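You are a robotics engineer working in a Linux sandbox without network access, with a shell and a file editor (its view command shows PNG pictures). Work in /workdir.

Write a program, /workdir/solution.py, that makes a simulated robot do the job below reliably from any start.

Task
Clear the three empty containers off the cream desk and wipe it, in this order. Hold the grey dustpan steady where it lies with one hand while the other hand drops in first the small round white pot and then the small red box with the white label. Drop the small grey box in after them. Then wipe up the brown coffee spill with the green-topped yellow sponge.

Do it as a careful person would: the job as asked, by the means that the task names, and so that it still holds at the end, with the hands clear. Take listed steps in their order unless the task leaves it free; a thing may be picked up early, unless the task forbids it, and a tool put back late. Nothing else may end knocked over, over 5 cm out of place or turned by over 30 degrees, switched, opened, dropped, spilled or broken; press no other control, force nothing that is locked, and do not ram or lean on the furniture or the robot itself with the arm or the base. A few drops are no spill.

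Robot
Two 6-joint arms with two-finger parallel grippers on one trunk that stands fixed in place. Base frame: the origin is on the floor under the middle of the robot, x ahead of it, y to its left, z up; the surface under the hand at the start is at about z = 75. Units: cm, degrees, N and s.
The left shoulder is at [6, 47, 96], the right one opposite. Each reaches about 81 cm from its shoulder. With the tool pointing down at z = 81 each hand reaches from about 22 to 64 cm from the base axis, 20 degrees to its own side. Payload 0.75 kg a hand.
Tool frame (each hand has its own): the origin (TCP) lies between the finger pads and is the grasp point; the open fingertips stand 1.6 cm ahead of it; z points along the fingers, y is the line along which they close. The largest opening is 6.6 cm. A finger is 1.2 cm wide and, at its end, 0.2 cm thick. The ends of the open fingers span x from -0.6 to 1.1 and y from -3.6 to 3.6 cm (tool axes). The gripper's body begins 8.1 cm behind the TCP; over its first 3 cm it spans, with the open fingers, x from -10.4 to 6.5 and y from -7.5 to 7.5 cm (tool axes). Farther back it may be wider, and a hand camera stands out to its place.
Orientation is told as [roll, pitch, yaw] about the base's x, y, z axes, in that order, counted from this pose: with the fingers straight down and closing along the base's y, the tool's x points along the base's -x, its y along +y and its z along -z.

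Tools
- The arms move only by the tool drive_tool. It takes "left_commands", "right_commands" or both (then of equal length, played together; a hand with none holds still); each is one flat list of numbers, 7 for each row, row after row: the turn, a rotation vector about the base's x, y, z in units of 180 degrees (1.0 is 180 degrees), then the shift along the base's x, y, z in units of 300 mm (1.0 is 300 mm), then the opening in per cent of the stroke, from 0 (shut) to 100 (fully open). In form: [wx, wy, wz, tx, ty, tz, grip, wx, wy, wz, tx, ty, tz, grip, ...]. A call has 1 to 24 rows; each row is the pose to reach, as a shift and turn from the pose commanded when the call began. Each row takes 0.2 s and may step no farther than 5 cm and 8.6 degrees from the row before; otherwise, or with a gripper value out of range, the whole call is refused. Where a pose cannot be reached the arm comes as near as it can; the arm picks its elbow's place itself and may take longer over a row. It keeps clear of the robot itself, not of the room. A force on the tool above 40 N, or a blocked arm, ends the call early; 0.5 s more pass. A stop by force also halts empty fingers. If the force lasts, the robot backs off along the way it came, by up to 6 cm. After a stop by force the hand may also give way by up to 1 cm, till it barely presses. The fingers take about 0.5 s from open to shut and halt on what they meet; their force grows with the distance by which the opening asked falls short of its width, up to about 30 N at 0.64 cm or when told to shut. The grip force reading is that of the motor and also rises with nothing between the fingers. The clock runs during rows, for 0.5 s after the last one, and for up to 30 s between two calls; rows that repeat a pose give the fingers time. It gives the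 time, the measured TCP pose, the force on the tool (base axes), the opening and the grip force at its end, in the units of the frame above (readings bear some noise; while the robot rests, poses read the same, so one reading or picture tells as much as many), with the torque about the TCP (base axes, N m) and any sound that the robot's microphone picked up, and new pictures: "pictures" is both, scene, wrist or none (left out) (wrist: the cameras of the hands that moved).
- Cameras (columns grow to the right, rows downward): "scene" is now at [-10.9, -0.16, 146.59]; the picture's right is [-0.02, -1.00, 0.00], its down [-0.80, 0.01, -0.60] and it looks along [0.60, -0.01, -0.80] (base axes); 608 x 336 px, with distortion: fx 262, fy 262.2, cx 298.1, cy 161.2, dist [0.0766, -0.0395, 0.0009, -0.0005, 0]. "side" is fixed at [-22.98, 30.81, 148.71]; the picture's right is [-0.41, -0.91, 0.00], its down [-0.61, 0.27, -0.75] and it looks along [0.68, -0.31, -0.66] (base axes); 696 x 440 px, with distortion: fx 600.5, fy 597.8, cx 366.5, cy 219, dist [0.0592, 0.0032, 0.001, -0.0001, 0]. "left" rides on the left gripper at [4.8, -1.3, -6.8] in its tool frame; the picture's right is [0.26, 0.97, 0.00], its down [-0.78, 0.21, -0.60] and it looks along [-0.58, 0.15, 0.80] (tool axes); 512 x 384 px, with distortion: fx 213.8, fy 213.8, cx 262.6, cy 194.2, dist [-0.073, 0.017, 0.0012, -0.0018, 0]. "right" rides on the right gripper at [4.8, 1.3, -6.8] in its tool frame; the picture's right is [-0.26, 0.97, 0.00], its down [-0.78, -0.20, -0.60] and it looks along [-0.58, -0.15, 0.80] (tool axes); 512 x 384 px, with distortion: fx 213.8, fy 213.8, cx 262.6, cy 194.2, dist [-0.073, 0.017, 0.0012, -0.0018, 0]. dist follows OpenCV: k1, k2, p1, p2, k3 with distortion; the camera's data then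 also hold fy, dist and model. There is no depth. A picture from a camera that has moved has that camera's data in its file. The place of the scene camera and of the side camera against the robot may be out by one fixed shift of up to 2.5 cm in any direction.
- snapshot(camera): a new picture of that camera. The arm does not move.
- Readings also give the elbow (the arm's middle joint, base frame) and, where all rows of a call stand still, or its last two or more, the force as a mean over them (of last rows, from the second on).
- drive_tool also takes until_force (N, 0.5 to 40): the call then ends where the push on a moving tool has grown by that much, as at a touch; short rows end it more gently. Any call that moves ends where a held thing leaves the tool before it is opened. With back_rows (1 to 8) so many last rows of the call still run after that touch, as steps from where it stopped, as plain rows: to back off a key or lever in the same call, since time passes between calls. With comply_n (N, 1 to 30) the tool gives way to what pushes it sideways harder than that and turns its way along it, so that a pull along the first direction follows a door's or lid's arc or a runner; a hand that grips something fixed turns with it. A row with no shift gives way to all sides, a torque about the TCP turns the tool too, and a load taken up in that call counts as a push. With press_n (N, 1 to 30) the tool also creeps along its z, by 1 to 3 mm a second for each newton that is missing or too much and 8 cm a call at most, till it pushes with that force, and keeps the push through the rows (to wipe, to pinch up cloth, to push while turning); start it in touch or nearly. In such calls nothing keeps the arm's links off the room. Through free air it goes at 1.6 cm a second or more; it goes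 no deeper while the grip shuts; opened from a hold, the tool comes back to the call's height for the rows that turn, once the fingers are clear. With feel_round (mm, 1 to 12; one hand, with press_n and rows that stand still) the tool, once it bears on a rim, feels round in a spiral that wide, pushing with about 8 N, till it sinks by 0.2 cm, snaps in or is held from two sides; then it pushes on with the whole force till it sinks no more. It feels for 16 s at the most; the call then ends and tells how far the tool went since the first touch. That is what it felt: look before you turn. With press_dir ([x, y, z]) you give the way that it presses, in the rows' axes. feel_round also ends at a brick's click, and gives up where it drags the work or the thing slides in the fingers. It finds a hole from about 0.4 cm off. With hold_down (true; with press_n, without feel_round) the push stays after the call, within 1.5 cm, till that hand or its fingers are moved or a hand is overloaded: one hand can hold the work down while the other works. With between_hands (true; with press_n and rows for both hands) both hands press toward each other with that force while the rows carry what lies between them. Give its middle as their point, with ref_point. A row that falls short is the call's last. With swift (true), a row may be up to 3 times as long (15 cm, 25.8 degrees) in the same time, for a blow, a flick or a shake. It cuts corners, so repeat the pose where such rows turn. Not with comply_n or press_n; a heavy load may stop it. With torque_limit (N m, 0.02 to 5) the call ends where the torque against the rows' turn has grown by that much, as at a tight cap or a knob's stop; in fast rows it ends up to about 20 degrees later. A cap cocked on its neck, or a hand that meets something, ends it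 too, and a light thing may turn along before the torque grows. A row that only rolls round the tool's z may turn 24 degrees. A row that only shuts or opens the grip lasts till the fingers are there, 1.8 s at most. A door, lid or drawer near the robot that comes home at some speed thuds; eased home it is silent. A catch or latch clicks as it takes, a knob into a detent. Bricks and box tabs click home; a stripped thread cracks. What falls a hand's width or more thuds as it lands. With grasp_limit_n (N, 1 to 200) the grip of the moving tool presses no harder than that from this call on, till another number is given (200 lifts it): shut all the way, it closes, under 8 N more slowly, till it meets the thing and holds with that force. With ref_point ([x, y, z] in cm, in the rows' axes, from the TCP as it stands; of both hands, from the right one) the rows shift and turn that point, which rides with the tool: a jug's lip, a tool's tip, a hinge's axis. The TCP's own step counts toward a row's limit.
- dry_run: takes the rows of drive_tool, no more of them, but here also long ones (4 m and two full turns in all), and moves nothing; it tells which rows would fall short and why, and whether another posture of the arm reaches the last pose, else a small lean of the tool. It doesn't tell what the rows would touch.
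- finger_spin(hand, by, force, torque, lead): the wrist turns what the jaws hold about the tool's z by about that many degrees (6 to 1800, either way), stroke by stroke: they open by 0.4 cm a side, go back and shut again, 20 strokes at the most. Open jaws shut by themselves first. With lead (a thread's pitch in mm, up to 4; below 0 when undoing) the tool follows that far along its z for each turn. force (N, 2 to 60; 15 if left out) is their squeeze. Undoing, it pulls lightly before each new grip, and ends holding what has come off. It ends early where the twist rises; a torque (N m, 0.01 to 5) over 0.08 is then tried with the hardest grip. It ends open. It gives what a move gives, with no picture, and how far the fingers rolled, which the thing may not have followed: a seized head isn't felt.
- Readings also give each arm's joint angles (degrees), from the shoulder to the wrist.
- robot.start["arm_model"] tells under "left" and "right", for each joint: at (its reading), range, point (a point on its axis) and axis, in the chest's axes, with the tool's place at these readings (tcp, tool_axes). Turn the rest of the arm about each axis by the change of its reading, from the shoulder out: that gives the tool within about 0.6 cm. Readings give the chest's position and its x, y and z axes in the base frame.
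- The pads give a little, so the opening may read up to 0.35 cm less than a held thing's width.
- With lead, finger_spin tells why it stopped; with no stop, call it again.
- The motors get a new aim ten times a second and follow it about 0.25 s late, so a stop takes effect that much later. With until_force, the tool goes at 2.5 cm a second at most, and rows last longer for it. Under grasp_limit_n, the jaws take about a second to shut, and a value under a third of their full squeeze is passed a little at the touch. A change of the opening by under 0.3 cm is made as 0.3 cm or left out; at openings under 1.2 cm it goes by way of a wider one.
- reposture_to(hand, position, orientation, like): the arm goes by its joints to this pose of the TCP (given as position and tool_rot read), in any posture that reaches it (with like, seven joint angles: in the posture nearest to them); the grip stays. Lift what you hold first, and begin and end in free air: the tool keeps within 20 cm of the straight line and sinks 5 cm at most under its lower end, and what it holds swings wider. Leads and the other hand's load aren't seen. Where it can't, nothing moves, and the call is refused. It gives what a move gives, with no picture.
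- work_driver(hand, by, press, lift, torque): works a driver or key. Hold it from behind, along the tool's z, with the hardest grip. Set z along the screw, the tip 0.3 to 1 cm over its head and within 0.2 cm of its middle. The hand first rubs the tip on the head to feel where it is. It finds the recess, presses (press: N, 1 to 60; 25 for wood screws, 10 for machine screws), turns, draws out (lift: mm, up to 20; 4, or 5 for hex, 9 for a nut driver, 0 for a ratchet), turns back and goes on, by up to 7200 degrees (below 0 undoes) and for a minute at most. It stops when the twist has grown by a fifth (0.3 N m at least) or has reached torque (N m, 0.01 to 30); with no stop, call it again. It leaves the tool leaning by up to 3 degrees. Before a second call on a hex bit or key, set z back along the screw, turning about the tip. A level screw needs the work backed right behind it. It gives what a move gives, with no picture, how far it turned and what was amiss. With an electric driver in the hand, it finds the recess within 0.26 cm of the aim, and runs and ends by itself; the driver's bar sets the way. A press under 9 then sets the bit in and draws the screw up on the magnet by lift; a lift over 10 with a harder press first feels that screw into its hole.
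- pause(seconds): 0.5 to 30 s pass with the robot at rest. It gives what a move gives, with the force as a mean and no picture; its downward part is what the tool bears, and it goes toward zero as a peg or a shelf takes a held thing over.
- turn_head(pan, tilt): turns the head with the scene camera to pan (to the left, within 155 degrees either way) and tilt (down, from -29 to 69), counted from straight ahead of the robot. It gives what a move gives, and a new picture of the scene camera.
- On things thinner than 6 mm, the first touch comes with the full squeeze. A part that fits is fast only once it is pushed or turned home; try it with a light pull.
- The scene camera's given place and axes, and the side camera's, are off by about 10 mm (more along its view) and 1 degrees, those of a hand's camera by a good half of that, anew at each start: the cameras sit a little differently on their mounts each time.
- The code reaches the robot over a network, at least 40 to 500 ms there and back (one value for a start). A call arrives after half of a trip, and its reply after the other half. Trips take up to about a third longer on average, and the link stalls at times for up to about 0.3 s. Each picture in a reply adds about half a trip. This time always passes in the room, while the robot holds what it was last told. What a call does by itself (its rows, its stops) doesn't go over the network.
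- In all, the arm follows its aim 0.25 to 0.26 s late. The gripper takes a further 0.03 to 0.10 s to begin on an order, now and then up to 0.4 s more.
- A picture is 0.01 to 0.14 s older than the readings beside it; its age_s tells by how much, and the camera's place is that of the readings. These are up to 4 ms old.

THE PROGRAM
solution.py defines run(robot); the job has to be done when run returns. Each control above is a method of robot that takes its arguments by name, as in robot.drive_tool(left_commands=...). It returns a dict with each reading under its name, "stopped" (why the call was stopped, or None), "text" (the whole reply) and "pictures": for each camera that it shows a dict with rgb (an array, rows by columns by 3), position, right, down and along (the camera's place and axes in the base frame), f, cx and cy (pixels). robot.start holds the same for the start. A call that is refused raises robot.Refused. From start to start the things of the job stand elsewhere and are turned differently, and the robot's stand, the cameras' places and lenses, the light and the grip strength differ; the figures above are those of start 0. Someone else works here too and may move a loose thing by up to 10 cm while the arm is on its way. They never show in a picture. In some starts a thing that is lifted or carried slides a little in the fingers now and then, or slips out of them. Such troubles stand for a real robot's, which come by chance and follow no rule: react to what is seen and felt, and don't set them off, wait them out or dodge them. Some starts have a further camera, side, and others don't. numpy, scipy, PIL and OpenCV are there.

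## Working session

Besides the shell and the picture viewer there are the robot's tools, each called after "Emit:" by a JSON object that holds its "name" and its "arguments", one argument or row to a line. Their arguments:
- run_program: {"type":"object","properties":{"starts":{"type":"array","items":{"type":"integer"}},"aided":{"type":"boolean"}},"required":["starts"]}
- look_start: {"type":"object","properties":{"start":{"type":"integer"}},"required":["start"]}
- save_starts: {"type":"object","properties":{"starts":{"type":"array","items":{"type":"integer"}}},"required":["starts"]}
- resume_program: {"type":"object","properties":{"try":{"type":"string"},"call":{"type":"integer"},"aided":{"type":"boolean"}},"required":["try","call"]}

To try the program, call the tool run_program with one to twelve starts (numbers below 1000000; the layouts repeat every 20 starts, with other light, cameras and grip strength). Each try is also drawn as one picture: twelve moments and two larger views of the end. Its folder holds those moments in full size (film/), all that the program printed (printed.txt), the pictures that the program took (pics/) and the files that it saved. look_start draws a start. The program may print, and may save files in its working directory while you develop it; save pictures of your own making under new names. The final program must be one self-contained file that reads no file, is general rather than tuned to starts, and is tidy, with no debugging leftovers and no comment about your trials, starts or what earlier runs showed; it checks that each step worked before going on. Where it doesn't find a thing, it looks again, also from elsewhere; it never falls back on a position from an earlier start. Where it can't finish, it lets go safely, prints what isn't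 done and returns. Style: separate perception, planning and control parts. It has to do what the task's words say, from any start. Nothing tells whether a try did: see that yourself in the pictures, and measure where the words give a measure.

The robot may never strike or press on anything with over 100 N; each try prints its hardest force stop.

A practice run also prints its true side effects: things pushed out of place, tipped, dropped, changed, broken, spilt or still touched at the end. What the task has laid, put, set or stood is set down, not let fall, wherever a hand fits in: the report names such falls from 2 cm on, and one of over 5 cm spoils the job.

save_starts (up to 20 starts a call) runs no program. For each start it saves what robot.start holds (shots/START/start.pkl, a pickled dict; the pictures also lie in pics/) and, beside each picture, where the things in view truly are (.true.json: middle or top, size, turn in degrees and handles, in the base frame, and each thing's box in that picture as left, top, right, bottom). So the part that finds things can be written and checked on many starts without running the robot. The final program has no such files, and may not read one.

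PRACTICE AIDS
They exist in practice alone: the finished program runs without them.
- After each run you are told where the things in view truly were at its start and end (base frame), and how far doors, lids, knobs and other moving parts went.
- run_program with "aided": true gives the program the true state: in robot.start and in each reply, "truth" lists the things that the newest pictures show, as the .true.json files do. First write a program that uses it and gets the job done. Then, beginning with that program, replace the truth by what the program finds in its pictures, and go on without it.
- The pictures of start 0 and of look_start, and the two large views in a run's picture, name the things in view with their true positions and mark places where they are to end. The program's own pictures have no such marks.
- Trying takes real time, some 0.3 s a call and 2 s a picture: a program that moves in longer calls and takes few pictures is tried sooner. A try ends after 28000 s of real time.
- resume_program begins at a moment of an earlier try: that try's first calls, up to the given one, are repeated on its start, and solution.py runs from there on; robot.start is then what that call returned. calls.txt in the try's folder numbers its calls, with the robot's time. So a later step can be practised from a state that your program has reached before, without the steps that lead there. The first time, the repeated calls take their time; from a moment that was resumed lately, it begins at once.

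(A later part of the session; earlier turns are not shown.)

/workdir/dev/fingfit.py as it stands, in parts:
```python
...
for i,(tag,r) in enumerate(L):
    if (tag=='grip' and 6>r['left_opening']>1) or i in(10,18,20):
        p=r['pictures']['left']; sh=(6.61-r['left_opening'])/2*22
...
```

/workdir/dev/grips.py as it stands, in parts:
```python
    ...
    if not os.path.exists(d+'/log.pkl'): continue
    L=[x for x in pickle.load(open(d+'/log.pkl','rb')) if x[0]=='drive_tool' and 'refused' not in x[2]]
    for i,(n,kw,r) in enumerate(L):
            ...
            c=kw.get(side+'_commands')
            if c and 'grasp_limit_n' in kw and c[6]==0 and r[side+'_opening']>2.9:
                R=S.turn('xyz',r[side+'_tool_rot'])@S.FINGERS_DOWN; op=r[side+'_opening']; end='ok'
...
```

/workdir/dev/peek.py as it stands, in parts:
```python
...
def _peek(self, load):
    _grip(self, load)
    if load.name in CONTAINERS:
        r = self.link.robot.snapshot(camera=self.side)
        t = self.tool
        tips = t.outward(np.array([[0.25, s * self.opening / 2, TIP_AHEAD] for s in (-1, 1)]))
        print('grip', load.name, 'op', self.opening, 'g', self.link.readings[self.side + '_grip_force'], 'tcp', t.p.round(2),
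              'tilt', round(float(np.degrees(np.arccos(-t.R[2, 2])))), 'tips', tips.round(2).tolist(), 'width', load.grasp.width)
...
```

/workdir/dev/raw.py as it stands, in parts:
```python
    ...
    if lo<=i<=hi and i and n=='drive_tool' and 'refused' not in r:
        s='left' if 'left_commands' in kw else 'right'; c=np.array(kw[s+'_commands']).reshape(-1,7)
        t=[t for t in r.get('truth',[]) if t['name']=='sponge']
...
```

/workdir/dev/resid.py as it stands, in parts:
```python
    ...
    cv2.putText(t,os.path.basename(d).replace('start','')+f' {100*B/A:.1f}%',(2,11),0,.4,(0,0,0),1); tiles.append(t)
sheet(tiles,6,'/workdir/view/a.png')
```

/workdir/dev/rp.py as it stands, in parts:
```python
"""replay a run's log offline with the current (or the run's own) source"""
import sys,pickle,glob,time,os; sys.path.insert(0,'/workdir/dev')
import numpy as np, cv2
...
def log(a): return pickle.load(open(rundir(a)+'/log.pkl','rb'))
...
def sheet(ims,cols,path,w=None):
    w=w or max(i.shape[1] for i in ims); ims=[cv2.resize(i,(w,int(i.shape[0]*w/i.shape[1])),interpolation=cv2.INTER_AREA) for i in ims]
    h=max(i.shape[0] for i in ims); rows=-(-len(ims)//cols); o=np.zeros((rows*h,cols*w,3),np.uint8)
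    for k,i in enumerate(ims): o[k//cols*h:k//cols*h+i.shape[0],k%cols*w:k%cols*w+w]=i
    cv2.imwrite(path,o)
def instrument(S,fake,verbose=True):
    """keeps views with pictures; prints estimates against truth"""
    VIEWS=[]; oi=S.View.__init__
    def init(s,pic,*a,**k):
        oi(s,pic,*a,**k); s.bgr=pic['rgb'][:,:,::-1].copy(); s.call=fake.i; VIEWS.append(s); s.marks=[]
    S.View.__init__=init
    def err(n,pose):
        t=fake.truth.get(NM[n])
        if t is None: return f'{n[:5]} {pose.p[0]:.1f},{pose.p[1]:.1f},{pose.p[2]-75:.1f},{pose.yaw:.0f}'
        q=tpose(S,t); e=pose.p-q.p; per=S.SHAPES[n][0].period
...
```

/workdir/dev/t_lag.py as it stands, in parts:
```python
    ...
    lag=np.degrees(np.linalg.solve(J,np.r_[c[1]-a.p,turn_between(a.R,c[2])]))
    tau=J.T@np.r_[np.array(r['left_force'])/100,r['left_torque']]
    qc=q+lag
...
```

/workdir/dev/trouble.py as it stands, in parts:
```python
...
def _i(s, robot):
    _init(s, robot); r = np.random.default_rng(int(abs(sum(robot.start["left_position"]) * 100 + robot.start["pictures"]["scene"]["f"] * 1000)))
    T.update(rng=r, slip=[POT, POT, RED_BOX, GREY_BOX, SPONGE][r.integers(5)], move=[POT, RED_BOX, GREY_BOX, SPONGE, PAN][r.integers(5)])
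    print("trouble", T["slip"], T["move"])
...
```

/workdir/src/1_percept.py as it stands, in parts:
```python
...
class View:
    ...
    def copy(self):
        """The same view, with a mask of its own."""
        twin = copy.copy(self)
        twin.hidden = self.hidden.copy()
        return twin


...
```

Emit:
{"name": "run_program", "arguments": {
  "starts": [306,314,326,334,346,354],
  "aided": true
}}

```text
start 306: the program ran to its end; ended at 234 s after 156 calls; force stops 0; side effects: none; picture: runs/032_start306/film.png
truly, at the start (base frame, cm): dustpan middle [39.7, -15.9, 78.2], turned -12.0 degrees; tablet pot middle [42.5, 8.6, 77.5], turned -20.0 degrees; spare parts box middle [33.7, 5.5, 75.9], turned 23.0 degrees; washer box middle [61.7, 4.3, 76.0], turned -164.0 degrees; sponge middle [50.6, 20.5, 76.6]; alcohol spray bottle trigger middle [39.7, 30.5, 94.5], turned to -0.0 degrees (shut 0.0, open 20.0); alcohol spray bottle middle [40.2, 33.5, 87.0], turned 80.0 degrees; degasser power switch middle [35.0, 44.9, 104.9], turned to -7.0 degrees (shut -7.0, open 7.0); short stack detector power switch middle [35.0, 44.0, 91.8], turned to -7.0 degrees (shut -7.0, open 7.0); short stack detector zero key middle [35.3, 48.0, 93.6], slid to -0.0 (shut 0.0, open 0.3); short stack detector lamp key middle [35.3, 48.0, 91.4], slid to -0.0 (shut 0.0, open 0.3); short stack pump power switch middle [35.0, 44.0, 78.2], turned to -7.0 degrees (shut -7.0, open 7.0); short stack pump test key middle [35.3, 48.0, 80.0], slid to -0.0 (shut 0.0, open 0.3); short stack pump run key middle [35.3, 48.0, 77.8], slid to -0.0 (shut 0.0, open 0.3); printer power switch middle [66.1, -0.5, 119.8], turned to 7.0 degrees (shut -7.0, open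 7.0); spare leak tray middle [59.1, 53.0, 110.9], turned -129.0 degrees
truly, at the end (base frame, cm): dustpan middle [39.7, -15.9, 78.2], turned -11.0 degrees; tablet pot middle [44.6, -8.0, 77.9], turned -75.0 degrees; spare parts box middle [47.3, -13.4, 76.3], turned -53.0 degrees; washer box middle [41.3, -14.1, 76.3], turned -150.0 degrees; sponge middle [51.6, 20.5, 76.6]; degasser power switch middle [35.0, 44.9, 104.9], turned to -7.0 degrees (shut -7.0, open 7.0); alcohol spray bottle trigger middle [39.7, 30.5, 94.5], turned to -0.0 degrees (shut 0.0, open 20.0); short stack detector power switch middle [35.0, 44.0, 91.8], turned to -7.0 degrees (shut -7.0, open 7.0); alcohol spray bottle middle [40.2, 33.5, 87.0], turned 80.0 degrees; short stack detector door middle [36.0, 63.3, 95.1], turned to 0.0 degrees (shut 0.0, open 115.0); short stack pump power switch middle [35.0, 44.0, 78.2], turned to -7.0 degrees (shut -7.0, open 7.0)
truly, parts that move: alcohol spray bottle trigger turns from 0 (shut) to 20 (open) degrees: -0 at the start, -0 to -0 on the way, -0 at the end; degasser power switch turns from -7 (shut) to 7 (open) degrees: -7 at the start, -7 to -7 on the way, -7 at the end; short stack detector power switch turns from -7 (shut) to 7 (open) degrees: -7 at the start, -7 to -7 on the way, -7 at the end; short stack detector zero key slides from 0 (shut) to 3 (open) mm: -0 at the start, -0 to -0 on the way, -0 at the end; short stack detector lamp key slides from 0 (shut) to 3 (open) mm: -0 at the start, -0 to -0 on the way, -0 at the end; short stack pump power switch turns from -7 (shut) to 7 (open) degrees: -7 at the start, -7 to -7 on the way, -7 at the end; short stack pump test key slides from 0 (shut) to 3 (open) mm: -0 at the start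, -0 to -0 on the way, -0 at the end; short stack pump run key slides from 0 (shut) to 3 (open) mm: -0 at the start, -0 to -0 on the way, -0 at the end
grip white pot op 3.23 g 10.0 tcp [43.42  8.17 77.82] tilt 31 tips [[43.55, 6.45, 76.33], [44.47, 9.54, 76.32]] width 3.4
grip red box op 3.42 g 9.7 tcp [34.22  5.2  77.41] tilt 21 tips [[35.16, 3.73, 75.83], [33.93, 6.92, 75.83]] width 3.5
grip grey box op 4.26 g 9.7 tcp [60.92  4.23 77.37] tilt 40 tips [[59.66, 2.74, 75.53], [63.41, 4.55, 76.44]] width 4.0
Done.
calls 157 cpu 29

start 314: the program ran to its end; ended at 245 s after 160 calls; force stops 1, the hardest at 40 N; side effects: none; picture: runs/032_start314/film.png
truly, at the start (base frame, cm): dustpan middle [37.0, -21.0, 78.2], turned 9.0 degrees; tablet pot middle [48.2, 5.8, 77.5], turned -146.0 degrees; spare parts box middle [36.8, 0.2, 75.9], turned -84.0 degrees; washer box middle [63.3, 17.7, 76.0], turned 50.0 degrees; sponge middle [49.6, 16.5, 76.6]; alcohol spray bottle trigger middle [39.7, 30.5, 94.5], turned to -0.0 degrees (shut 0.0, open 20.0); alcohol spray bottle middle [40.2, 33.5, 87.0], turned 80.0 degrees; short stack detector power switch middle [35.0, 44.0, 91.8], turned to -7.0 degrees (shut -7.0, open 7.0); short stack detector zero key middle [35.3, 48.0, 93.6], slid to -0.0 (shut 0.0, open 0.3); short stack detector lamp key middle [35.3, 48.0, 91.4], slid to -0.0 (shut 0.0, open 0.3); printer power switch middle [66.1, -0.5, 119.8], turned to 7.0 degrees (shut -7.0, open 7.0); short stack pump power switch middle [35.0, 44.0, 78.2], turned to -7.0 degrees (shut -7.0, open 7.0); short stack pump test key middle [35.3, 48.0, 80.0], slid to -0.0 (shut 0.0, open 0.3); short stack pump run key middle [35.3, 48.0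, 77.8], slid to -0.0 (shut 0.0, open 0.3); desk drawer middle [45.3, -4.5, 61.0], slid to 0.0 (shut 0.0, open 30.0)
truly, at the end (base frame, cm): dustpan middle [36.8, -20.9, 78.2], turned 10.0 degrees; tablet pot middle [42.8, -10.0, 77.9], turned -174.0 degrees; spare parts box middle [37.7, -15.8, 76.3], turned -49.0 degrees; washer box middle [44.3, -14.7, 76.4], turned 11.0 degrees; sponge middle [50.2, 16.2, 76.6]; degasser power switch middle [35.0, 44.9, 104.9], turned to -7.0 degrees (shut -7.0, open 7.0); alcohol spray bottle trigger middle [39.7, 30.5, 94.5], turned to -0.0 degrees (shut 0.0, open 20.0); short stack detector power switch middle [35.0, 44.0, 91.8], turned to -7.0 degrees (shut -7.0, open 7.0); short stack detector zero key middle [35.3, 48.0, 93.6], slid to -0.0 (shut 0.0, open 0.3); short stack detector lamp key middle [35.3, 48.0, 91.4], slid to -0.0 (shut 0.0, open 0.3); alcohol spray bottle middle [40.2, 33.5, 87.0], turned 80.0 degrees; computer power key middle [50.9, -49.5, 85.0], slid to -0.0 (shut 0.0, open 0.3); short stack detector door middle [36.0, 63.3, 95.1], turned to 0.0 degrees (shut 0.0, open 115.0); short stack pump power switch middle [35.0, 44.0, 78.2], turned to -7.0 degrees (shut -7.0, open 7.0)
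truly, parts that move: alcohol spray bottle trigger turns from 0 (shut) to 20 (open) degrees: -0 at the start, -0 to -0 on the way, -0 at the end; short stack detector power switch turns from -7 (shut) to 7 (open) degrees: -7 at the start, -7 to -7 on the way, -7 at the end; short stack detector zero key slides from 0 (shut) to 3 (open) mm: -0 at the start, -0 to -0 on the way, -0 at the end; short stack detector lamp key slides from 0 (shut) to 3 (open) mm: -0 at the start, -0 to -0 on the way, -0 at the end; printer power switch turns from -7 (shut) to 7 (open) degrees: 7 at the start, 7 to 7 on the way, 7 at the end; short stack pump power switch turns from -7 (shut) to 7 (open) degrees: -7 at the start, -7 to -7 on the way, -7 at the end; short stack pump test key slides from 0 (shut) to 3 (open) mm: -0 at the start, -0 to -0 on the way, -0 at the end; short stack pump run key slides from 0 (shut) to 3 (open) mm: -0 at the start, -0 to -0 on the way, -0 at the end
grip white pot op 3.25 g 9.8 tcp [48.71  5.11 77.94] tilt 34 tips [[48.73, 3.34, 76.48], [49.94, 6.36, 76.46]] width 3.4
grip red box op 3.41 g 10.1 tcp [3.710e+01 3.000e-02 7.694e+01] tilt 12 tips [[35.39, -0.18, 75.34], [38.79, 0.07, 75.3]] width 3.5
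grip grey box op 4.34 g 9.7 tcp [63.79 17.1  77.58] tilt 26 tips [[63.27, 15.34, 75.59], [65.32, 19.05, 76.5]] width 4.0
Done.
calls 161 cpu 28

start 326: the program ran to its end; ended at 256 s after 157 calls; force stops 0; side effects: none; picture: runs/032_start326/film.png
truly, at the start (base frame, cm): dustpan middle [39.7, -15.9, 78.2], turned -12.0 degrees; tablet pot middle [42.5, 8.6, 77.5], turned -20.0 degrees; spare parts box middle [33.7, 5.5, 75.9], turned 22.0 degrees; washer box middle [61.7, 4.3, 76.0], turned -164.0 degrees; sponge middle [50.6, 20.5, 76.6]; alcohol spray bottle trigger middle [39.7, 30.5, 94.5], turned to -0.0 degrees (shut 0.0, open 20.0); degasser power switch middle [35.0, 44.9, 104.9], turned to -7.0 degrees (shut -7.0, open 7.0); short stack detector power switch middle [35.0, 44.0, 91.8], turned to -7.0 degrees (shut -7.0, open 7.0); alcohol spray bottle middle [40.2, 33.5, 87.0], turned 80.0 degrees; short stack detector zero key middle [35.3, 48.0, 93.6], slid to -0.0 (shut 0.0, open 0.3); short stack detector lamp key middle [35.3, 48.0, 91.4], slid to -0.0 (shut 0.0, open 0.3); printer power switch middle [66.1, -0.5, 119.8], turned to 7.0 degrees (shut -7.0, open 7.0); desk drawer middle [45.3, -4.5, 61.0], slid to 0.0 (shut 0.0, open 30.0); short stack pump power switch middle [35.0, 44.0, 78.2], turned to -7.0 degrees (shut -7.0, open 7.0); computer power key middle [50.9, -49.5, 85.0], slid to -0.0 (shut 0.0, open 0.3); short stack pump test key middle [35.3, 48.0, 80.0], slid to -0.0 (shut 0.0, open 0.3)
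truly, at the end (base frame, cm): dustpan middle [39.8, -15.8, 78.2], turned -13.0 degrees; tablet pot middle [42.5, -22.9, 77.9], turned 35.0 degrees; spare parts box middle [47.0, -14.6, 76.3], turned 31.0 degrees; washer box middle [44.0, -10.1, 76.4], turned -157.0 degrees; sponge middle [51.5, 20.4, 76.6]; degasser power switch middle [35.0, 44.9, 104.9], turned to -7.0 degrees (shut -7.0, open 7.0); alcohol spray bottle trigger middle [39.7, 30.5, 94.5], turned to -0.0 degrees (shut 0.0, open 20.0); short stack detector power switch middle [35.0, 44.0, 91.8], turned to -7.0 degrees (shut -7.0, open 7.0); short stack detector zero key middle [35.3, 48.0, 93.6], slid to -0.0 (shut 0.0, open 0.3); short stack detector lamp key middle [35.3, 48.0, 91.4], slid to -0.0 (shut 0.0, open 0.3); alcohol spray bottle middle [40.2, 33.5, 87.0], turned 80.0 degrees; computer power key middle [50.9, -49.5, 85.0], slid to -0.0 (shut 0.0, open 0.3); short stack detector door middle [36.1, 63.3, 95.1], turned to 0.0 degrees (shut 0.0, open 115.0); short stack pump test key middle [35.3, 48.0, 80.0], slid to -0.0 (shut 0.0, open 0.3); short stack pump power switch middle [35.0, 44.0, 78.2], turned to -7.0 degrees (shut -7.0, open 7.0); short stack pump run key middle [35.3, 48.0, 77.8], slid to -0.0 (shut 0.0, open 0.3)
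truly, parts that move: alcohol spray bottle trigger turns from 0 (shut) to 20 (open) degrees: -0 at the start, -0 to -0 on the way, -0 at the end; degasser power switch turns from -7 (shut) to 7 (open) degrees: -7 at the start, -7 to -7 on the way, -7 at the end; short stack detector power switch turns from -7 (shut) to 7 (open) degrees: -7 at the start, -7 to -7 on the way, -7 at the end; short stack detector zero key slides from 0 (shut) to 3 (open) mm: -0 at the start, -0 to -0 on the way, -0 at the end; short stack detector lamp key slides from 0 (shut) to 3 (open) mm: -0 at the start, -0 to -0 on the way, -0 at the end; printer power switch turns from -7 (shut) to 7 (open) degrees: 7 at the start, 7 to 7 on the way, 7 at the end; desk drawer slides from 0 (shut) to 300 (open) mm: 0 at the start, 0 to 0 on the way, 0 at the end; short stack pump power switch turns from -7 (shut) to 7 (open) degrees: -7 at the start, -7 to -7 on the way, -7 at the end
grip white pot op 3.28 g 9.9 tcp [43.7   7.83 77.36] tilt 31 tips [[44.99, 6.64, 75.87], [43.52, 9.58, 75.86]] width 3.4
grip red box op 3.4 g 9.8 tcp [34.5   5.09 76.97] tilt 10 tips [[35.16, 3.53, 75.34], [33.92, 6.7, 75.36]] width 3.5
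grip grey box op 4.28 g 9.7 tcp [61.06  3.94 77.19] tilt 39 tips [[59.77, 2.48, 75.35], [63.56, 4.24, 76.26]] width 4.0
Done.
calls 158 cpu 33

start 334: the program ran to its end; ended at 267 s after 157 calls; force stops 0; side effects: none; picture: runs/032_start334/film.png
truly, at the start (base frame, cm): dustpan middle [37.0, -21.0, 78.2], turned 9.0 degrees; tablet pot middle [48.2, 5.8, 77.5], turned -146.0 degrees; spare parts box middle [36.8, 0.2, 75.9], turned -84.0 degrees; washer box middle [63.3, 17.7, 76.0], turned 50.0 degrees; sponge middle [49.6, 16.5, 76.6]; alcohol spray bottle trigger middle [39.7, 30.5, 94.5], turned to -0.0 degrees (shut 0.0, open 20.0); alcohol spray bottle middle [40.2, 33.5, 87.0], turned 80.0 degrees; short stack detector power switch middle [35.0, 44.0, 91.8], turned to -7.0 degrees (shut -7.0, open 7.0); degasser power switch middle [35.0, 44.9, 104.9], turned to -7.0 degrees (shut -7.0, open 7.0); short stack detector zero key middle [35.3, 48.0, 93.6], slid to -0.0 (shut 0.0, open 0.3); short stack detector lamp key middle [35.3, 48.0, 91.4], slid to -0.0 (shut 0.0, open 0.3); short stack pump power switch middle [35.0, 44.0, 78.2], turned to -7.0 degrees (shut -7.0, open 7.0); short stack pump test key middle [35.3, 48.0, 80.0], slid to -0.0 (shut 0.0, open 0.3); short stack pump run key middle [35.3, 48.0, 77.8], slid to -0.0 (shut 0.0, open 0.3)
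truly, at the end (base frame, cm): dustpan middle [36.7, -21.0, 78.2], turned 10.0 degrees; tablet pot middle [41.4, -15.5, 77.9], turned -153.0 degrees; spare parts box middle [45.5, -12.0, 76.3], turned -72.0 degrees; washer box middle [36.3, -13.6, 76.3], turned -24.0 degrees; sponge middle [50.6, 15.8, 76.6]; degasser power switch middle [35.0, 44.9, 104.9], turned to -7.0 degrees (shut -7.0, open 7.0); alcohol spray bottle trigger middle [39.7, 30.5, 94.5], turned to -0.0 degrees (shut 0.0, open 20.0); short stack detector power switch middle [35.0, 44.0, 91.8], turned to -7.0 degrees (shut -7.0, open 7.0); alcohol spray bottle middle [40.2, 33.5, 87.0], turned 80.0 degrees; computer power key middle [50.9, -49.5, 85.0], slid to -0.0 (shut 0.0, open 0.3); short stack detector door middle [36.0, 63.3, 95.1], turned to 0.0 degrees (shut 0.0, open 115.0); short stack pump power switch middle [35.0, 44.0, 78.2], turned to -7.0 degrees (shut -7.0, open 7.0)
truly, parts that move: alcohol spray bottle trigger turns from 0 (shut) to 20 (open) degrees: -0 at the start, -0 to -0 on the way, -0 at the end; short stack detector power switch turns from -7 (shut) to 7 (open) degrees: -7 at the start, -7 to -7 on the way, -7 at the end; degasser power switch turns from -7 (shut) to 7 (open) degrees: -7 at the start, -7 to -7 on the way, -7 at the end; short stack detector zero key slides from 0 (shut) to 3 (open) mm: -0 at the start, -0 to -0 on the way, -0 at the end; short stack detector lamp key slides from 0 (shut) to 3 (open) mm: -0 at the start, -0 to -0 on the way, -0 at the end; short stack pump power switch turns from -7 (shut) to 7 (open) degrees: -7 at the start, -7 to -7 on the way, -7 at the end; short stack pump test key slides from 0 (shut) to 3 (open) mm: -0 at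 the start, -0 to -0 on the way, -0 at the end; short stack pump run key slides from 0 (shut) to 3 (open) mm: -0 at the start, -0 to -0 on the way, -0 at the end
grip white pot op 3.28 g 9.6 tcp [48.46  4.86 77.62] tilt 34 tips [[47.26, 3.56, 76.14], [50.26, 4.89, 76.17]] width 3.4
grip red box op 3.42 g 9.5 tcp [36.96 -0.23 76.96] tilt 28 tips [[35.29, -0.89, 75.42], [38.71, -0.65, 75.44]] width 3.5
grip grey box op 5.24 g 9.7 tcp [63.8  17.09 78.03] tilt 42 tips [[66.29, 15.48, 77.18], [62.96, 19.4, 76.18]] width 5.0
Done.
calls 158 cpu 26

start 346: the program ran to its end; ended at 296 s after 178 calls; force stops 0; side effects: none; picture: runs/032_start346/film.png
truly, at the start (base frame, cm): dustpan middle [39.7, -15.9, 78.2], turned -12.0 degrees; tablet pot middle [42.5, 8.6, 77.5], turned -20.0 degrees; spare parts box middle [33.7, 5.5, 75.9], turned 23.0 degrees; washer box middle [61.7, 4.3, 76.0], turned -164.0 degrees; sponge middle [50.6, 20.5, 76.6]; alcohol spray bottle trigger middle [39.7, 30.5, 94.5], turned to -0.0 degrees (shut 0.0, open 20.0); degasser power switch middle [35.0, 44.9, 104.9], turned to -7.0 degrees (shut -7.0, open 7.0); alcohol spray bottle middle [40.2, 33.5, 87.0], turned 80.0 degrees; short stack detector power switch middle [35.0, 44.0, 91.8], turned to -7.0 degrees (shut -7.0, open 7.0); short stack detector zero key middle [35.3, 48.0, 93.6], slid to -0.0 (shut 0.0, open 0.3); short stack detector lamp key middle [35.3, 48.0, 91.4], slid to -0.0 (shut 0.0, open 0.3); short stack pump power switch middle [35.0, 44.0, 78.2], turned to -7.0 degrees (shut -7.0, open 7.0); printer power switch middle [66.1, -0.5, 119.8], turned to 7.0 degrees (shut -7.0, open 7.0); short stack pump test key middle [35.3, 48.0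, 80.0], slid to -0.0 (shut 0.0, open 0.3); desk drawer middle [45.3, -4.5, 61.0], slid to 0.0 (shut 0.0, open 30.0); short stack pump run key middle [35.3, 48.0, 77.8], slid to -0.0 (shut 0.0, open 0.3)
truly, at the end (base frame, cm): dustpan middle [39.7, -15.9, 78.2], turned -12.0 degrees; tablet pot middle [46.5, -16.6, 77.9], turned -22.0 degrees; spare parts box middle [42.9, -22.4, 76.3], turned 25.0 degrees; washer box middle [42.8, -10.6, 76.4], turned -141.0 degrees; sponge middle [51.7, 20.5, 76.6]; degasser power switch middle [35.0, 44.9, 104.9], turned to -7.0 degrees (shut -7.0, open 7.0); alcohol spray bottle trigger middle [39.7, 30.5, 94.5], turned to -0.0 degrees (shut 0.0, open 20.0); short stack detector power switch middle [35.0, 44.0, 91.8], turned to -7.0 degrees (shut -7.0, open 7.0); short stack detector zero key middle [35.3, 48.0, 93.6], slid to -0.0 (shut 0.0, open 0.3); short stack detector lamp key middle [35.3, 48.0, 91.4], slid to -0.0 (shut 0.0, open 0.3); alcohol spray bottle middle [40.2, 33.5, 87.0], turned 80.0 degrees; short stack detector door middle [36.0, 63.3, 95.1], turned to 0.0 degrees (shut 0.0, open 115.0); computer power key middle [50.9, -49.5, 85.0], slid to -0.0 (shut 0.0, open 0.3); short stack pump test key middle [35.3, 48.0, 80.0], slid to -0.0 (shut 0.0, open 0.3); short stack pump power switch middle [35.0, 44.0, 78.2], turned to -7.0 degrees (shut -7.0, open 7.0); short stack pump run key middle [35.3, 48.0, 77.8], slid to -0.0 (shut 0.0, open 0.3)
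truly, parts that move: alcohol spray bottle trigger turns from 0 (shut) to 20 (open) degrees: -0 at the start, -0 to -0 on the way, -0 at the end; degasser power switch turns from -7 (shut) to 7 (open) degrees: -7 at the start, -7 to -7 on the way, -7 at the end; short stack detector power switch turns from -7 (shut) to 7 (open) degrees: -7 at the start, -7 to -7 on the way, -7 at the end; short stack detector zero key slides from 0 (shut) to 3 (open) mm: -0 at the start, -0 to -0 on the way, -0 at the end; short stack detector lamp key slides from 0 (shut) to 3 (open) mm: -0 at the start, -0 to -0 on the way, -0 at the end; short stack pump power switch turns from -7 (shut) to 7 (open) degrees: -7 at the start, -7 to -7 on the way, -7 at the end; printer power switch turns from -7 (shut) to 7 (open) degrees: 7 at the start, 7 to 7 on the way, 7 at the end; short stack pump test key slides from 0 (shut) to 3 (open) mm: -0 at the start, -0 to -0 on the way, -0 at the end
grip white pot op 3.23 g 9.5 tcp [43.44  8.5  77.8 ] tilt 36 tips [[45.2, 8.62, 76.35], [42.17, 9.74, 76.35]] width 3.4
grip red box op 3.44 g 9.2 tcp [34.5   4.82 76.65] tilt 9 tips [[35.22, 3.25, 75.04], [33.8, 6.38, 75.03]] width 3.5
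grip grey box op 4.19 g 9.4 tcp [61.77  3.92 77.17] tilt 40 tips [[60.55, 2.31, 75.46], [64.18, 4.28, 76.14]] width 4.0
Done.
calls 179 cpu 34

start 354: the program ran to its end; ended at 211 s after 158 calls; force stops 0; side effects: none; picture: runs/032_start354/film.png
truly, at the start (base frame, cm): dustpan middle [37.0, -21.0, 78.2], turned 9.0 degrees; tablet pot middle [48.2, 5.8, 77.5], turned -146.0 degrees; spare parts box middle [36.8, 0.2, 75.9], turned -84.0 degrees; washer box middle [63.3, 17.7, 76.0], turned 50.0 degrees; sponge middle [49.6, 16.5, 76.6]; alcohol spray bottle trigger middle [39.7, 30.5, 94.5], turned to -0.0 degrees (shut 0.0, open 20.0); degasser power switch middle [35.0, 44.9, 104.9], turned to -7.0 degrees (shut -7.0, open 7.0); short stack detector power switch middle [35.0, 44.0, 91.8], turned to -7.0 degrees (shut -7.0, open 7.0); alcohol spray bottle middle [40.2, 33.5, 87.0], turned 80.0 degrees; short stack detector zero key middle [35.3, 48.0, 93.6], slid to -0.0 (shut 0.0, open 0.3); short stack detector lamp key middle [35.3, 48.0, 91.4], slid to -0.0 (shut 0.0, open 0.3); printer power switch middle [66.1, -0.5, 119.8], turned to 7.0 degrees (shut -7.0, open 7.0); short stack pump power switch middle [35.0, 44.0, 78.2], turned to -7.0 degrees (shut -7.0, open 7.0); desk drawer middle [45.3, -4.5, 61.0], slid to 0.0 (shut 0.0, open 30.0); short stack pump test key middle [35.3, 48.0, 80.0], slid to -0.0 (shut 0.0, open 0.3); short stack pump run key middle [35.3, 48.0, 77.8], slid to -0.0 (shut 0.0, open 0.3)
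truly, at the end (base frame, cm): dustpan middle [36.7, -21.0, 78.2], turned 10.0 degrees; tablet pot middle [37.0, -12.4, 77.9], turned -166.0 degrees; spare parts box middle [44.4, -14.0, 76.3], turned -60.0 degrees; washer box middle [40.1, -15.9, 76.4], turned 38.0 degrees; sponge middle [50.4, 15.7, 76.6]; degasser power switch middle [35.0, 44.9, 104.9], turned to -7.0 degrees (shut -7.0, open 7.0); alcohol spray bottle trigger middle [39.7, 30.5, 94.5], turned to -0.0 degrees (shut 0.0, open 20.0); short stack detector power switch middle [35.0, 44.0, 91.8], turned to -7.0 degrees (shut -7.0, open 7.0); short stack detector lamp key middle [35.3, 48.0, 91.4], slid to -0.0 (shut 0.0, open 0.3); alcohol spray bottle middle [40.2, 33.5, 87.0], turned 80.0 degrees; short stack detector door middle [36.1, 63.3, 95.1], turned to 0.0 degrees (shut 0.0, open 115.0); short stack pump power switch middle [35.0, 44.0, 78.2], turned to -7.0 degrees (shut -7.0, open 7.0)
truly, parts that move: alcohol spray bottle trigger turns from 0 (shut) to 20 (open) degrees: -0 at the start, -0 to -0 on the way, -0 at the end; degasser power switch turns from -7 (shut) to 7 (open) degrees: -7 at the start, -7 to -7 on the way, -7 at the end; short stack detector power switch turns from -7 (shut) to 7 (open) degrees: -7 at the start, -7 to -7 on the way, -7 at the end; short stack detector zero key slides from 0 (shut) to 3 (open) mm: -0 at the start, -0 to -0 on the way, -0 at the end; short stack detector lamp key slides from 0 (shut) to 3 (open) mm: -0 at the start, -0 to -0 on the way, -0 at the end; printer power switch turns from -7 (shut) to 7 (open) degrees: 7 at the start, 7 to 7 on the way, 7 at the end; short stack pump power switch turns from -7 (shut) to 7 (open) degrees: -7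 at the start, -7 to -7 on the way, -7 at the end; desk drawer slides from 0 (shut) to 300 (open) mm: 0 at the start, 0 to 0 on the way, 0 at the end
grip white pot op 3.29 g 10.6 tcp [48.51  5.48 77.66] tilt 29 tips [[47.72, 3.94, 76.13], [50.08, 6.23, 76.13]] width 3.4
grip red box op 3.41 g 11.1 tcp [36.98  0.16 76.93] tilt 19 tips [[35.29, -0.18, 75.33], [38.69, -0.07, 75.33]] width 3.5
grip grey box op 4.26 g 11.8 tcp [63.5  16.81 77.73] tilt 35 tips [[63.18, 14.97, 75.81], [65.29, 18.55, 76.77]] width 4.0
Done.
calls 159 cpu 27
```

```bash
cd /workdir && export OMP_NUM_THREADS=1 OPENBLAS_NUM_THREADS=1 && python - <<'E'
import sys; sys.path.insert(0,'dev')
from rp import *
T=[]
for s in (306,314,326,334,346,354):
    a=f'32.{s}'; L=log(a); idx=[i for i,(n,kw,r) in enumerate(L) if n=='snapshot' and L[i-1][0]=='drive_tool' and 'grasp_limit_n' in L[i-1][1] and kw['camera']=='left' and 3.9<L[i-1][2]['left_opening']<5.6]
    i=idx[0]; r=L[i][2]
    im=r['pictures']['left']['rgb'][...,::-1].copy()[60:260,130:400]
    im=np.clip(255*(im/255.)**0.6,0,255).astype(np.uint8)
    cv2.putText(im,f'{a} {i}',(2,14),0,.5,(0,255,255),1); T.append(im)
    print(a)
    for k in range(i-6,i):
        n,kw,r=L[k]
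        if n=='drive_tool': c=np.array(kw['left_commands'][-7:]); print('  ',k,'cmd',(c[3:6]*30).round(2),'pos',r['left_position'],'F',np.round(r['left_force']),'op',r['left_opening'])
sheet(T,3,'view/a.png',500)
E
cat runs/032_start346/calls.txt | wc -l; ls runs/032_start346/pics/*.png | sed 's/.*\///' | tail -14 | tr '\n' ' '
```

```text
32.306
178
110_right.png 117_right.png 131_right.png 137_scene.png 142_left.png 147_left.png 155_left.png 158_scene.png 167_left.png 168_scene.png 170_left.png 175_left.png 202_scene.png 203_scene.png Traceback (most recent call last):
  File "<stdin>", line 13, in <module>
KeyError: 'left_commands'
```

View /workdir/view/a.png

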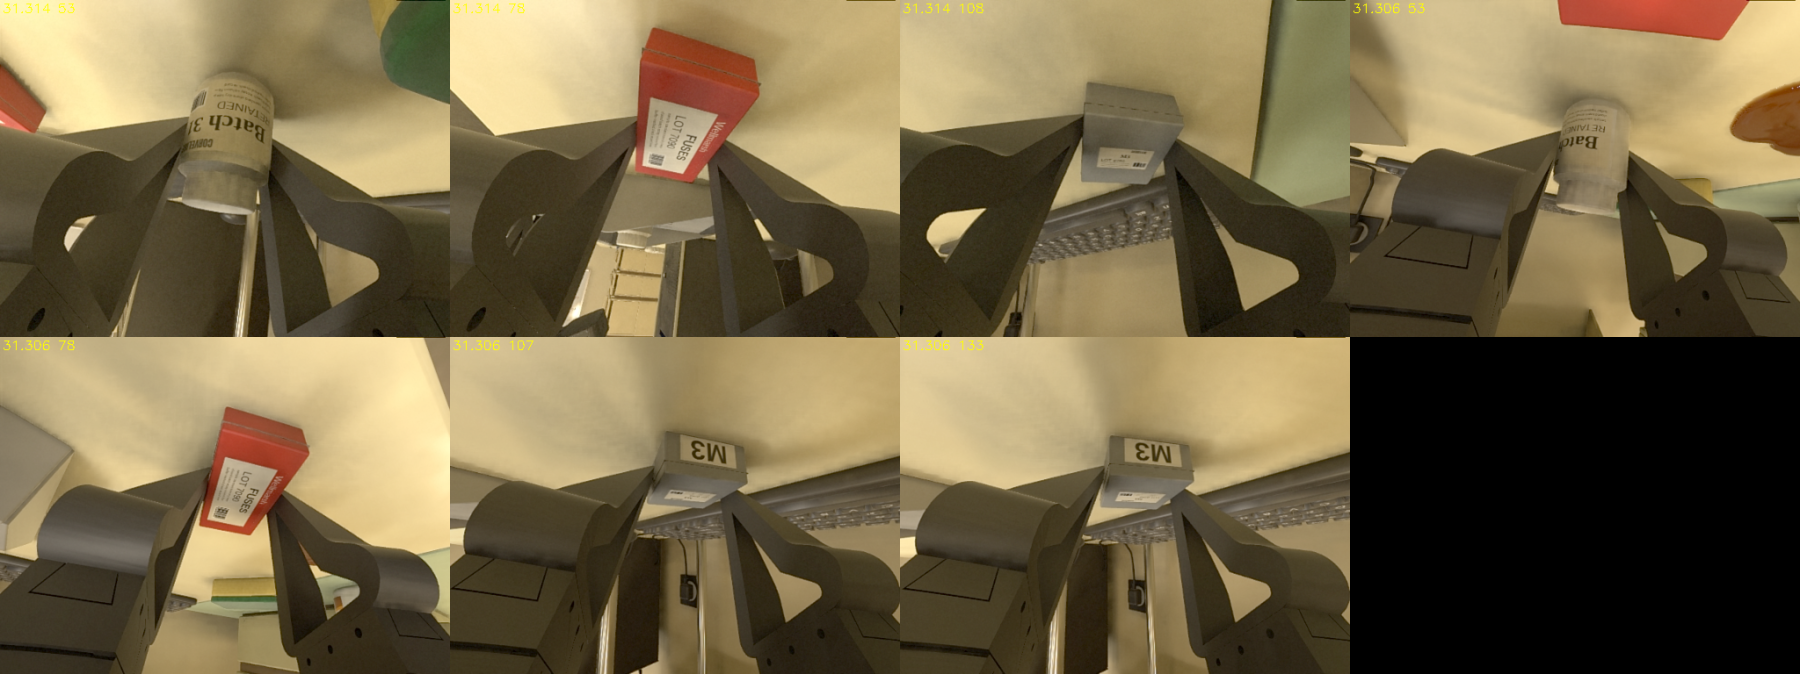

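```bash
cd /workdir && export OMP_NUM_THREADS=1 OPENBLAS_NUM_THREADS=1 && cat > dev/greygrip.py <<'E'
import sys; sys.path.insert(0,'/workdir/dev')
from rp import *
T=[]
for d in sorted(glob.glob(f'/workdir/runs/{int(sys.argv[1]):03d}_*')):
    a=f'{sys.argv[1]}.{d.split("start")[-1]}'; L=log(a)
    idx=[i for i,(n,kw,r) in enumerate(L) if n=='snapshot' and L[i-1][0]=='drive_tool' and 'grasp_limit_n' in L[i-1][1] and kw['camera']=='left' and L[i-1][1].get('left_commands',[1]*7)[6]==0 and 3.9<L[i-1][2]['left_opening']<5.6]
    for i in idx:
        r=L[i][2]
        im=r['pictures']['left']['rgb'][...,::-1].copy()[60:260,130:400]
        im=np.clip(255*(im/255.)**0.6,0,255).astype(np.uint8)
        cv2.putText(im,f'{a} {i}',(2,14),0,.5,(0,255,255),1); T.append(im)
        print(a)
        for k in range(i-4,i):
            n,kw,r=L[k]
            if 'left_commands' in kw: c=np.array(kw['left_commands'][-7:]); print('  ',k,'cmd',(c[3:6]*30).round(2),'pos',r['left_position'],'F',np.round(r['left_force']),'op',r['left_opening'])
sheet(T,3,'/workdir/view/g.png',450)
E
python dev/greygrip.py 32
```

```text
32.306
   106 cmd [ 0.18 -0.23 -1.16] pos [60.13, 4.07, 77.59] F [-20.  14.   6.] op 6.61
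   107 cmd [ 0.2  -0.1  -0.19] pos [60.32, 3.92, 77.31] F [-22.  16.   8.] op 6.61
   108 cmd [ 0.01  0.05 -0.53] pos [60.5, 3.88, 77.19] F [-17.  13.   8.] op 6.61
   109 cmd [0. 0. 0.] pos [60.52, 3.75, 77.1] F [-12.   9.   6.] op 4.26
32.314
   107 cmd [ 0.38 -0.08 -0.93] pos [63.37, 17.26, 78.03] F [-24.  14.   5.] op 6.6
   108 cmd [ 0.22 -0.12 -0.26] pos [63.81, 17.01, 77.8] F [-28.  17.   4.] op 6.6
   109 cmd [-0.22  0.13 -0.66] pos [63.87, 17.03, 77.64] F [ 7. -6.  4.] op 6.6
   110 cmd [0. 0. 0.] pos [63.73, 17.11, 77.26] F [ 2. -1.  4.] op 4.34
32.326
   108 cmd [ 0.34 -0.3  -1.05] pos [60.36, 4.11, 77.72] F [-22.  16.   6.] op 6.57
   109 cmd [ 0.08 -0.1  -0.32] pos [60.47, 3.98, 77.52] F [-17.  12.   5.] op 6.57
   110 cmd [-0.03  0.03 -0.74] pos [60.43, 4.05, 77.15] F [-23.  18.   8.] op 6.59
   111 cmd [0. 0. 0.] pos [60.45, 3.83, 77.0] F [-5.  4.  6.] op 4.28
32.334
   105 cmd [ 0.51  0.09 -0.77] pos [63.37, 17.07, 78.48] F [-20.  15.   7.] op 6.6
   106 cmd [ 0.17  0.14 -0.23] pos [63.54, 17.16, 78.19] F [-24.  18.   7.] op 6.6
   107 cmd [ 0.    0.05 -0.44] pos [63.62, 17.21, 77.96] F [-20.  15.   7.] op 6.6
   108 cmd [0. 0. 0.] pos [63.76, 17.18, 77.87] F [-3.  3.  4.] op 5.24
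32.346
   129 cmd [ 0.18 -0.41 -1.07] pos [61.2, 3.61, 77.41] F [-25.  18.   6.] op 5.44
   130 cmd [ 0.11  0.07 -0.33] pos [61.39, 3.6, 77.14] F [-3.  3.  5.] op 5.44
   131 cmd [-0.08  0.08 -0.53] pos [61.41, 3.61, 76.89] F [10. -6.  4.] op 5.44
   132 cmd [0. 0. 0.] pos [61.31, 3.55, 76.84] F [ 7. -5.  4.] op 4.19
32.354
   107 cmd [ 0.49 -0.16 -1.02] pos [63.04, 16.65, 78.05] F [-19.  12.   5.] op 6.6
   108 cmd [ 0.02 -0.05 -0.3 ] pos [63.09, 16.62, 77.7] F [-20.  13.   6.] op 6.6
   109 cmd [-0.03 -0.02 -0.59] pos [63.25, 16.53, 77.52] F [-13.   8.   8.] op 6.59
   110 cmd [0. 0. 0.] pos [63.39, 16.55, 77.39] F [ 4. -3.  4.] op 4.26
```

View /workdir/view/g.png

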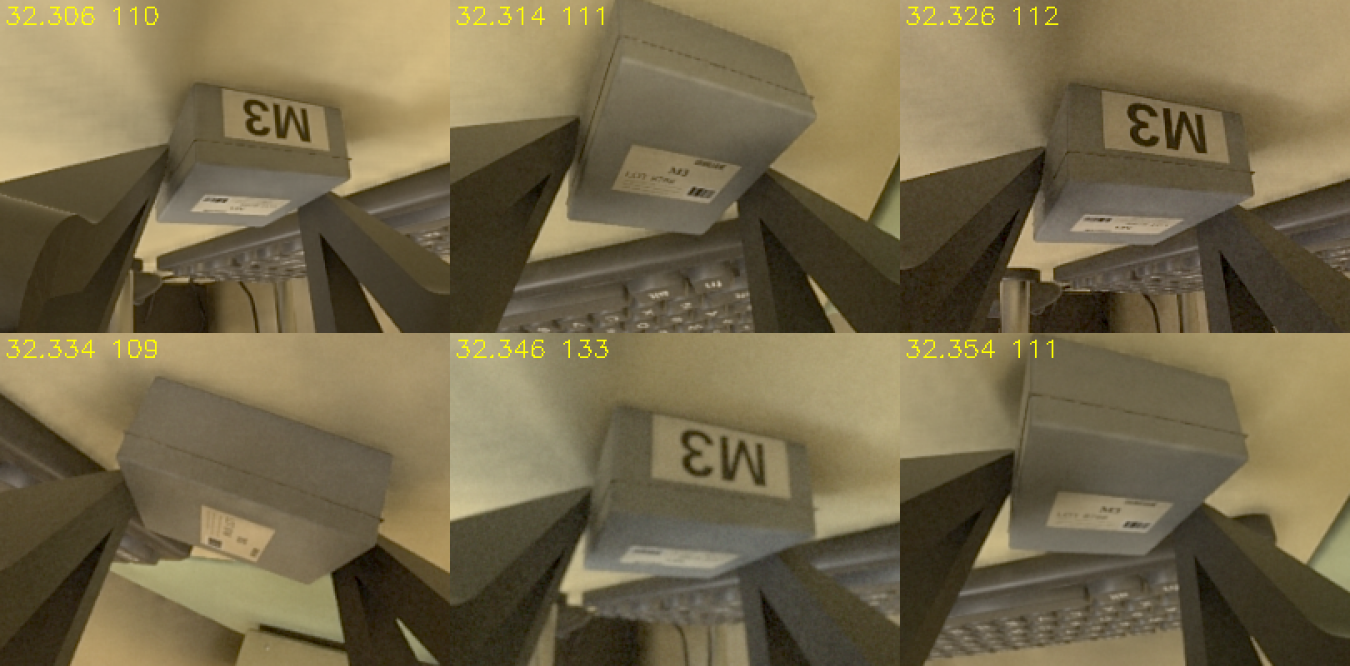

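```bash
cd /workdir && export OMP_NUM_THREADS=1 OPENBLAS_NUM_THREADS=1 && python - <<'E'
import sys; sys.path.insert(0,'dev')
from rp import *
L=log('32.346')
for i,(n,kw,r) in enumerate(L):
    if n=='drive_tool' and 'grasp_limit_n' in kw:
        print(i,'L' if 'left_commands' in kw else 'R','| l',r['left_position'],r['left_opening'],'| r',r['right_position'],r['right_opening'])
L=log('32.314')
for i,(n,kw,r) in enumerate(L):
    if n=='drive_tool' and r['stopped']: print(i,list(kw)[0],L[i-1][2].get('left_position'),r['left_position'],r['left_force'],r['stopped'][:90])
E
```

```text
37 R | l [18.34, 32.69, 114.47] 6.6 | r [43.31, 8.45, 77.69] 3.23
55 L | l [25.84, -12.98, 79.7] 2.34 | r [46.99, -16.14, 87.72] 3.12
62 R | l [25.82, -12.91, 79.66] 2.33 | r [47.51, -15.95, 78.58] 4.92
64 R | l [25.81, -12.91, 79.66] 2.33 | r [47.44, -15.92, 88.37] 6.6
67 L | l [25.74, -12.91, 79.61] 3.74 | r [47.54, -15.88, 88.55] 6.6
69 L | l [25.7, -12.79, 87.91] 6.6 | r [47.58, -15.85, 88.67] 6.6
85 L | l [31.67, -14.7, 79.38] 2.35 | r [24.71, -35.01, 113.35] 6.6
99 R | l [31.66, -14.6, 79.35] 2.33 | r [34.44, 4.74, 76.51] 3.44
109 R | l [31.66, -14.59, 79.35] 2.34 | r [43.28, -22.92, 77.49] 5.03
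111 R | l [31.67, -14.61, 79.36] 2.34 | r [42.78, -23.16, 87.66] 6.6
113 L | l [31.67, -14.54, 79.33] 3.74 | r [42.85, -23.13, 87.74] 6.6
115 L | l [31.69, -14.43, 87.46] 6.6 | r [42.9, -23.13, 87.84] 6.6
120 L | l [59.62, 6.33, 86.38] 5.44 | r [24.78, -35.22, 113.3] 6.6
132 L | l [61.31, 3.55, 76.84] 4.19 | r [24.76, -35.27, 113.46] 6.6
142 L | l [42.77, -11.14, 79.93] 5.47 | r [24.73, -35.27, 113.51] 6.6
144 L | l [42.79, -11.08, 88.01] 6.57 | r [24.72, -35.28, 113.53] 6.6
158 L | l [48.42, 20.76, 77.13] 2.42 | r [24.67, -35.29, 113.6] 6.6
173 L | l [47.97, 21.0, 76.96] 6.58 | r [24.65, -35.34, 113.65] 6.6
97 left_commands None [42.32, -10.58, 86.01] [-2.2, 4.5, 1.1] stopped in row 5 (left hand): the force on the tool passed its limit at 40 N (the readings
```

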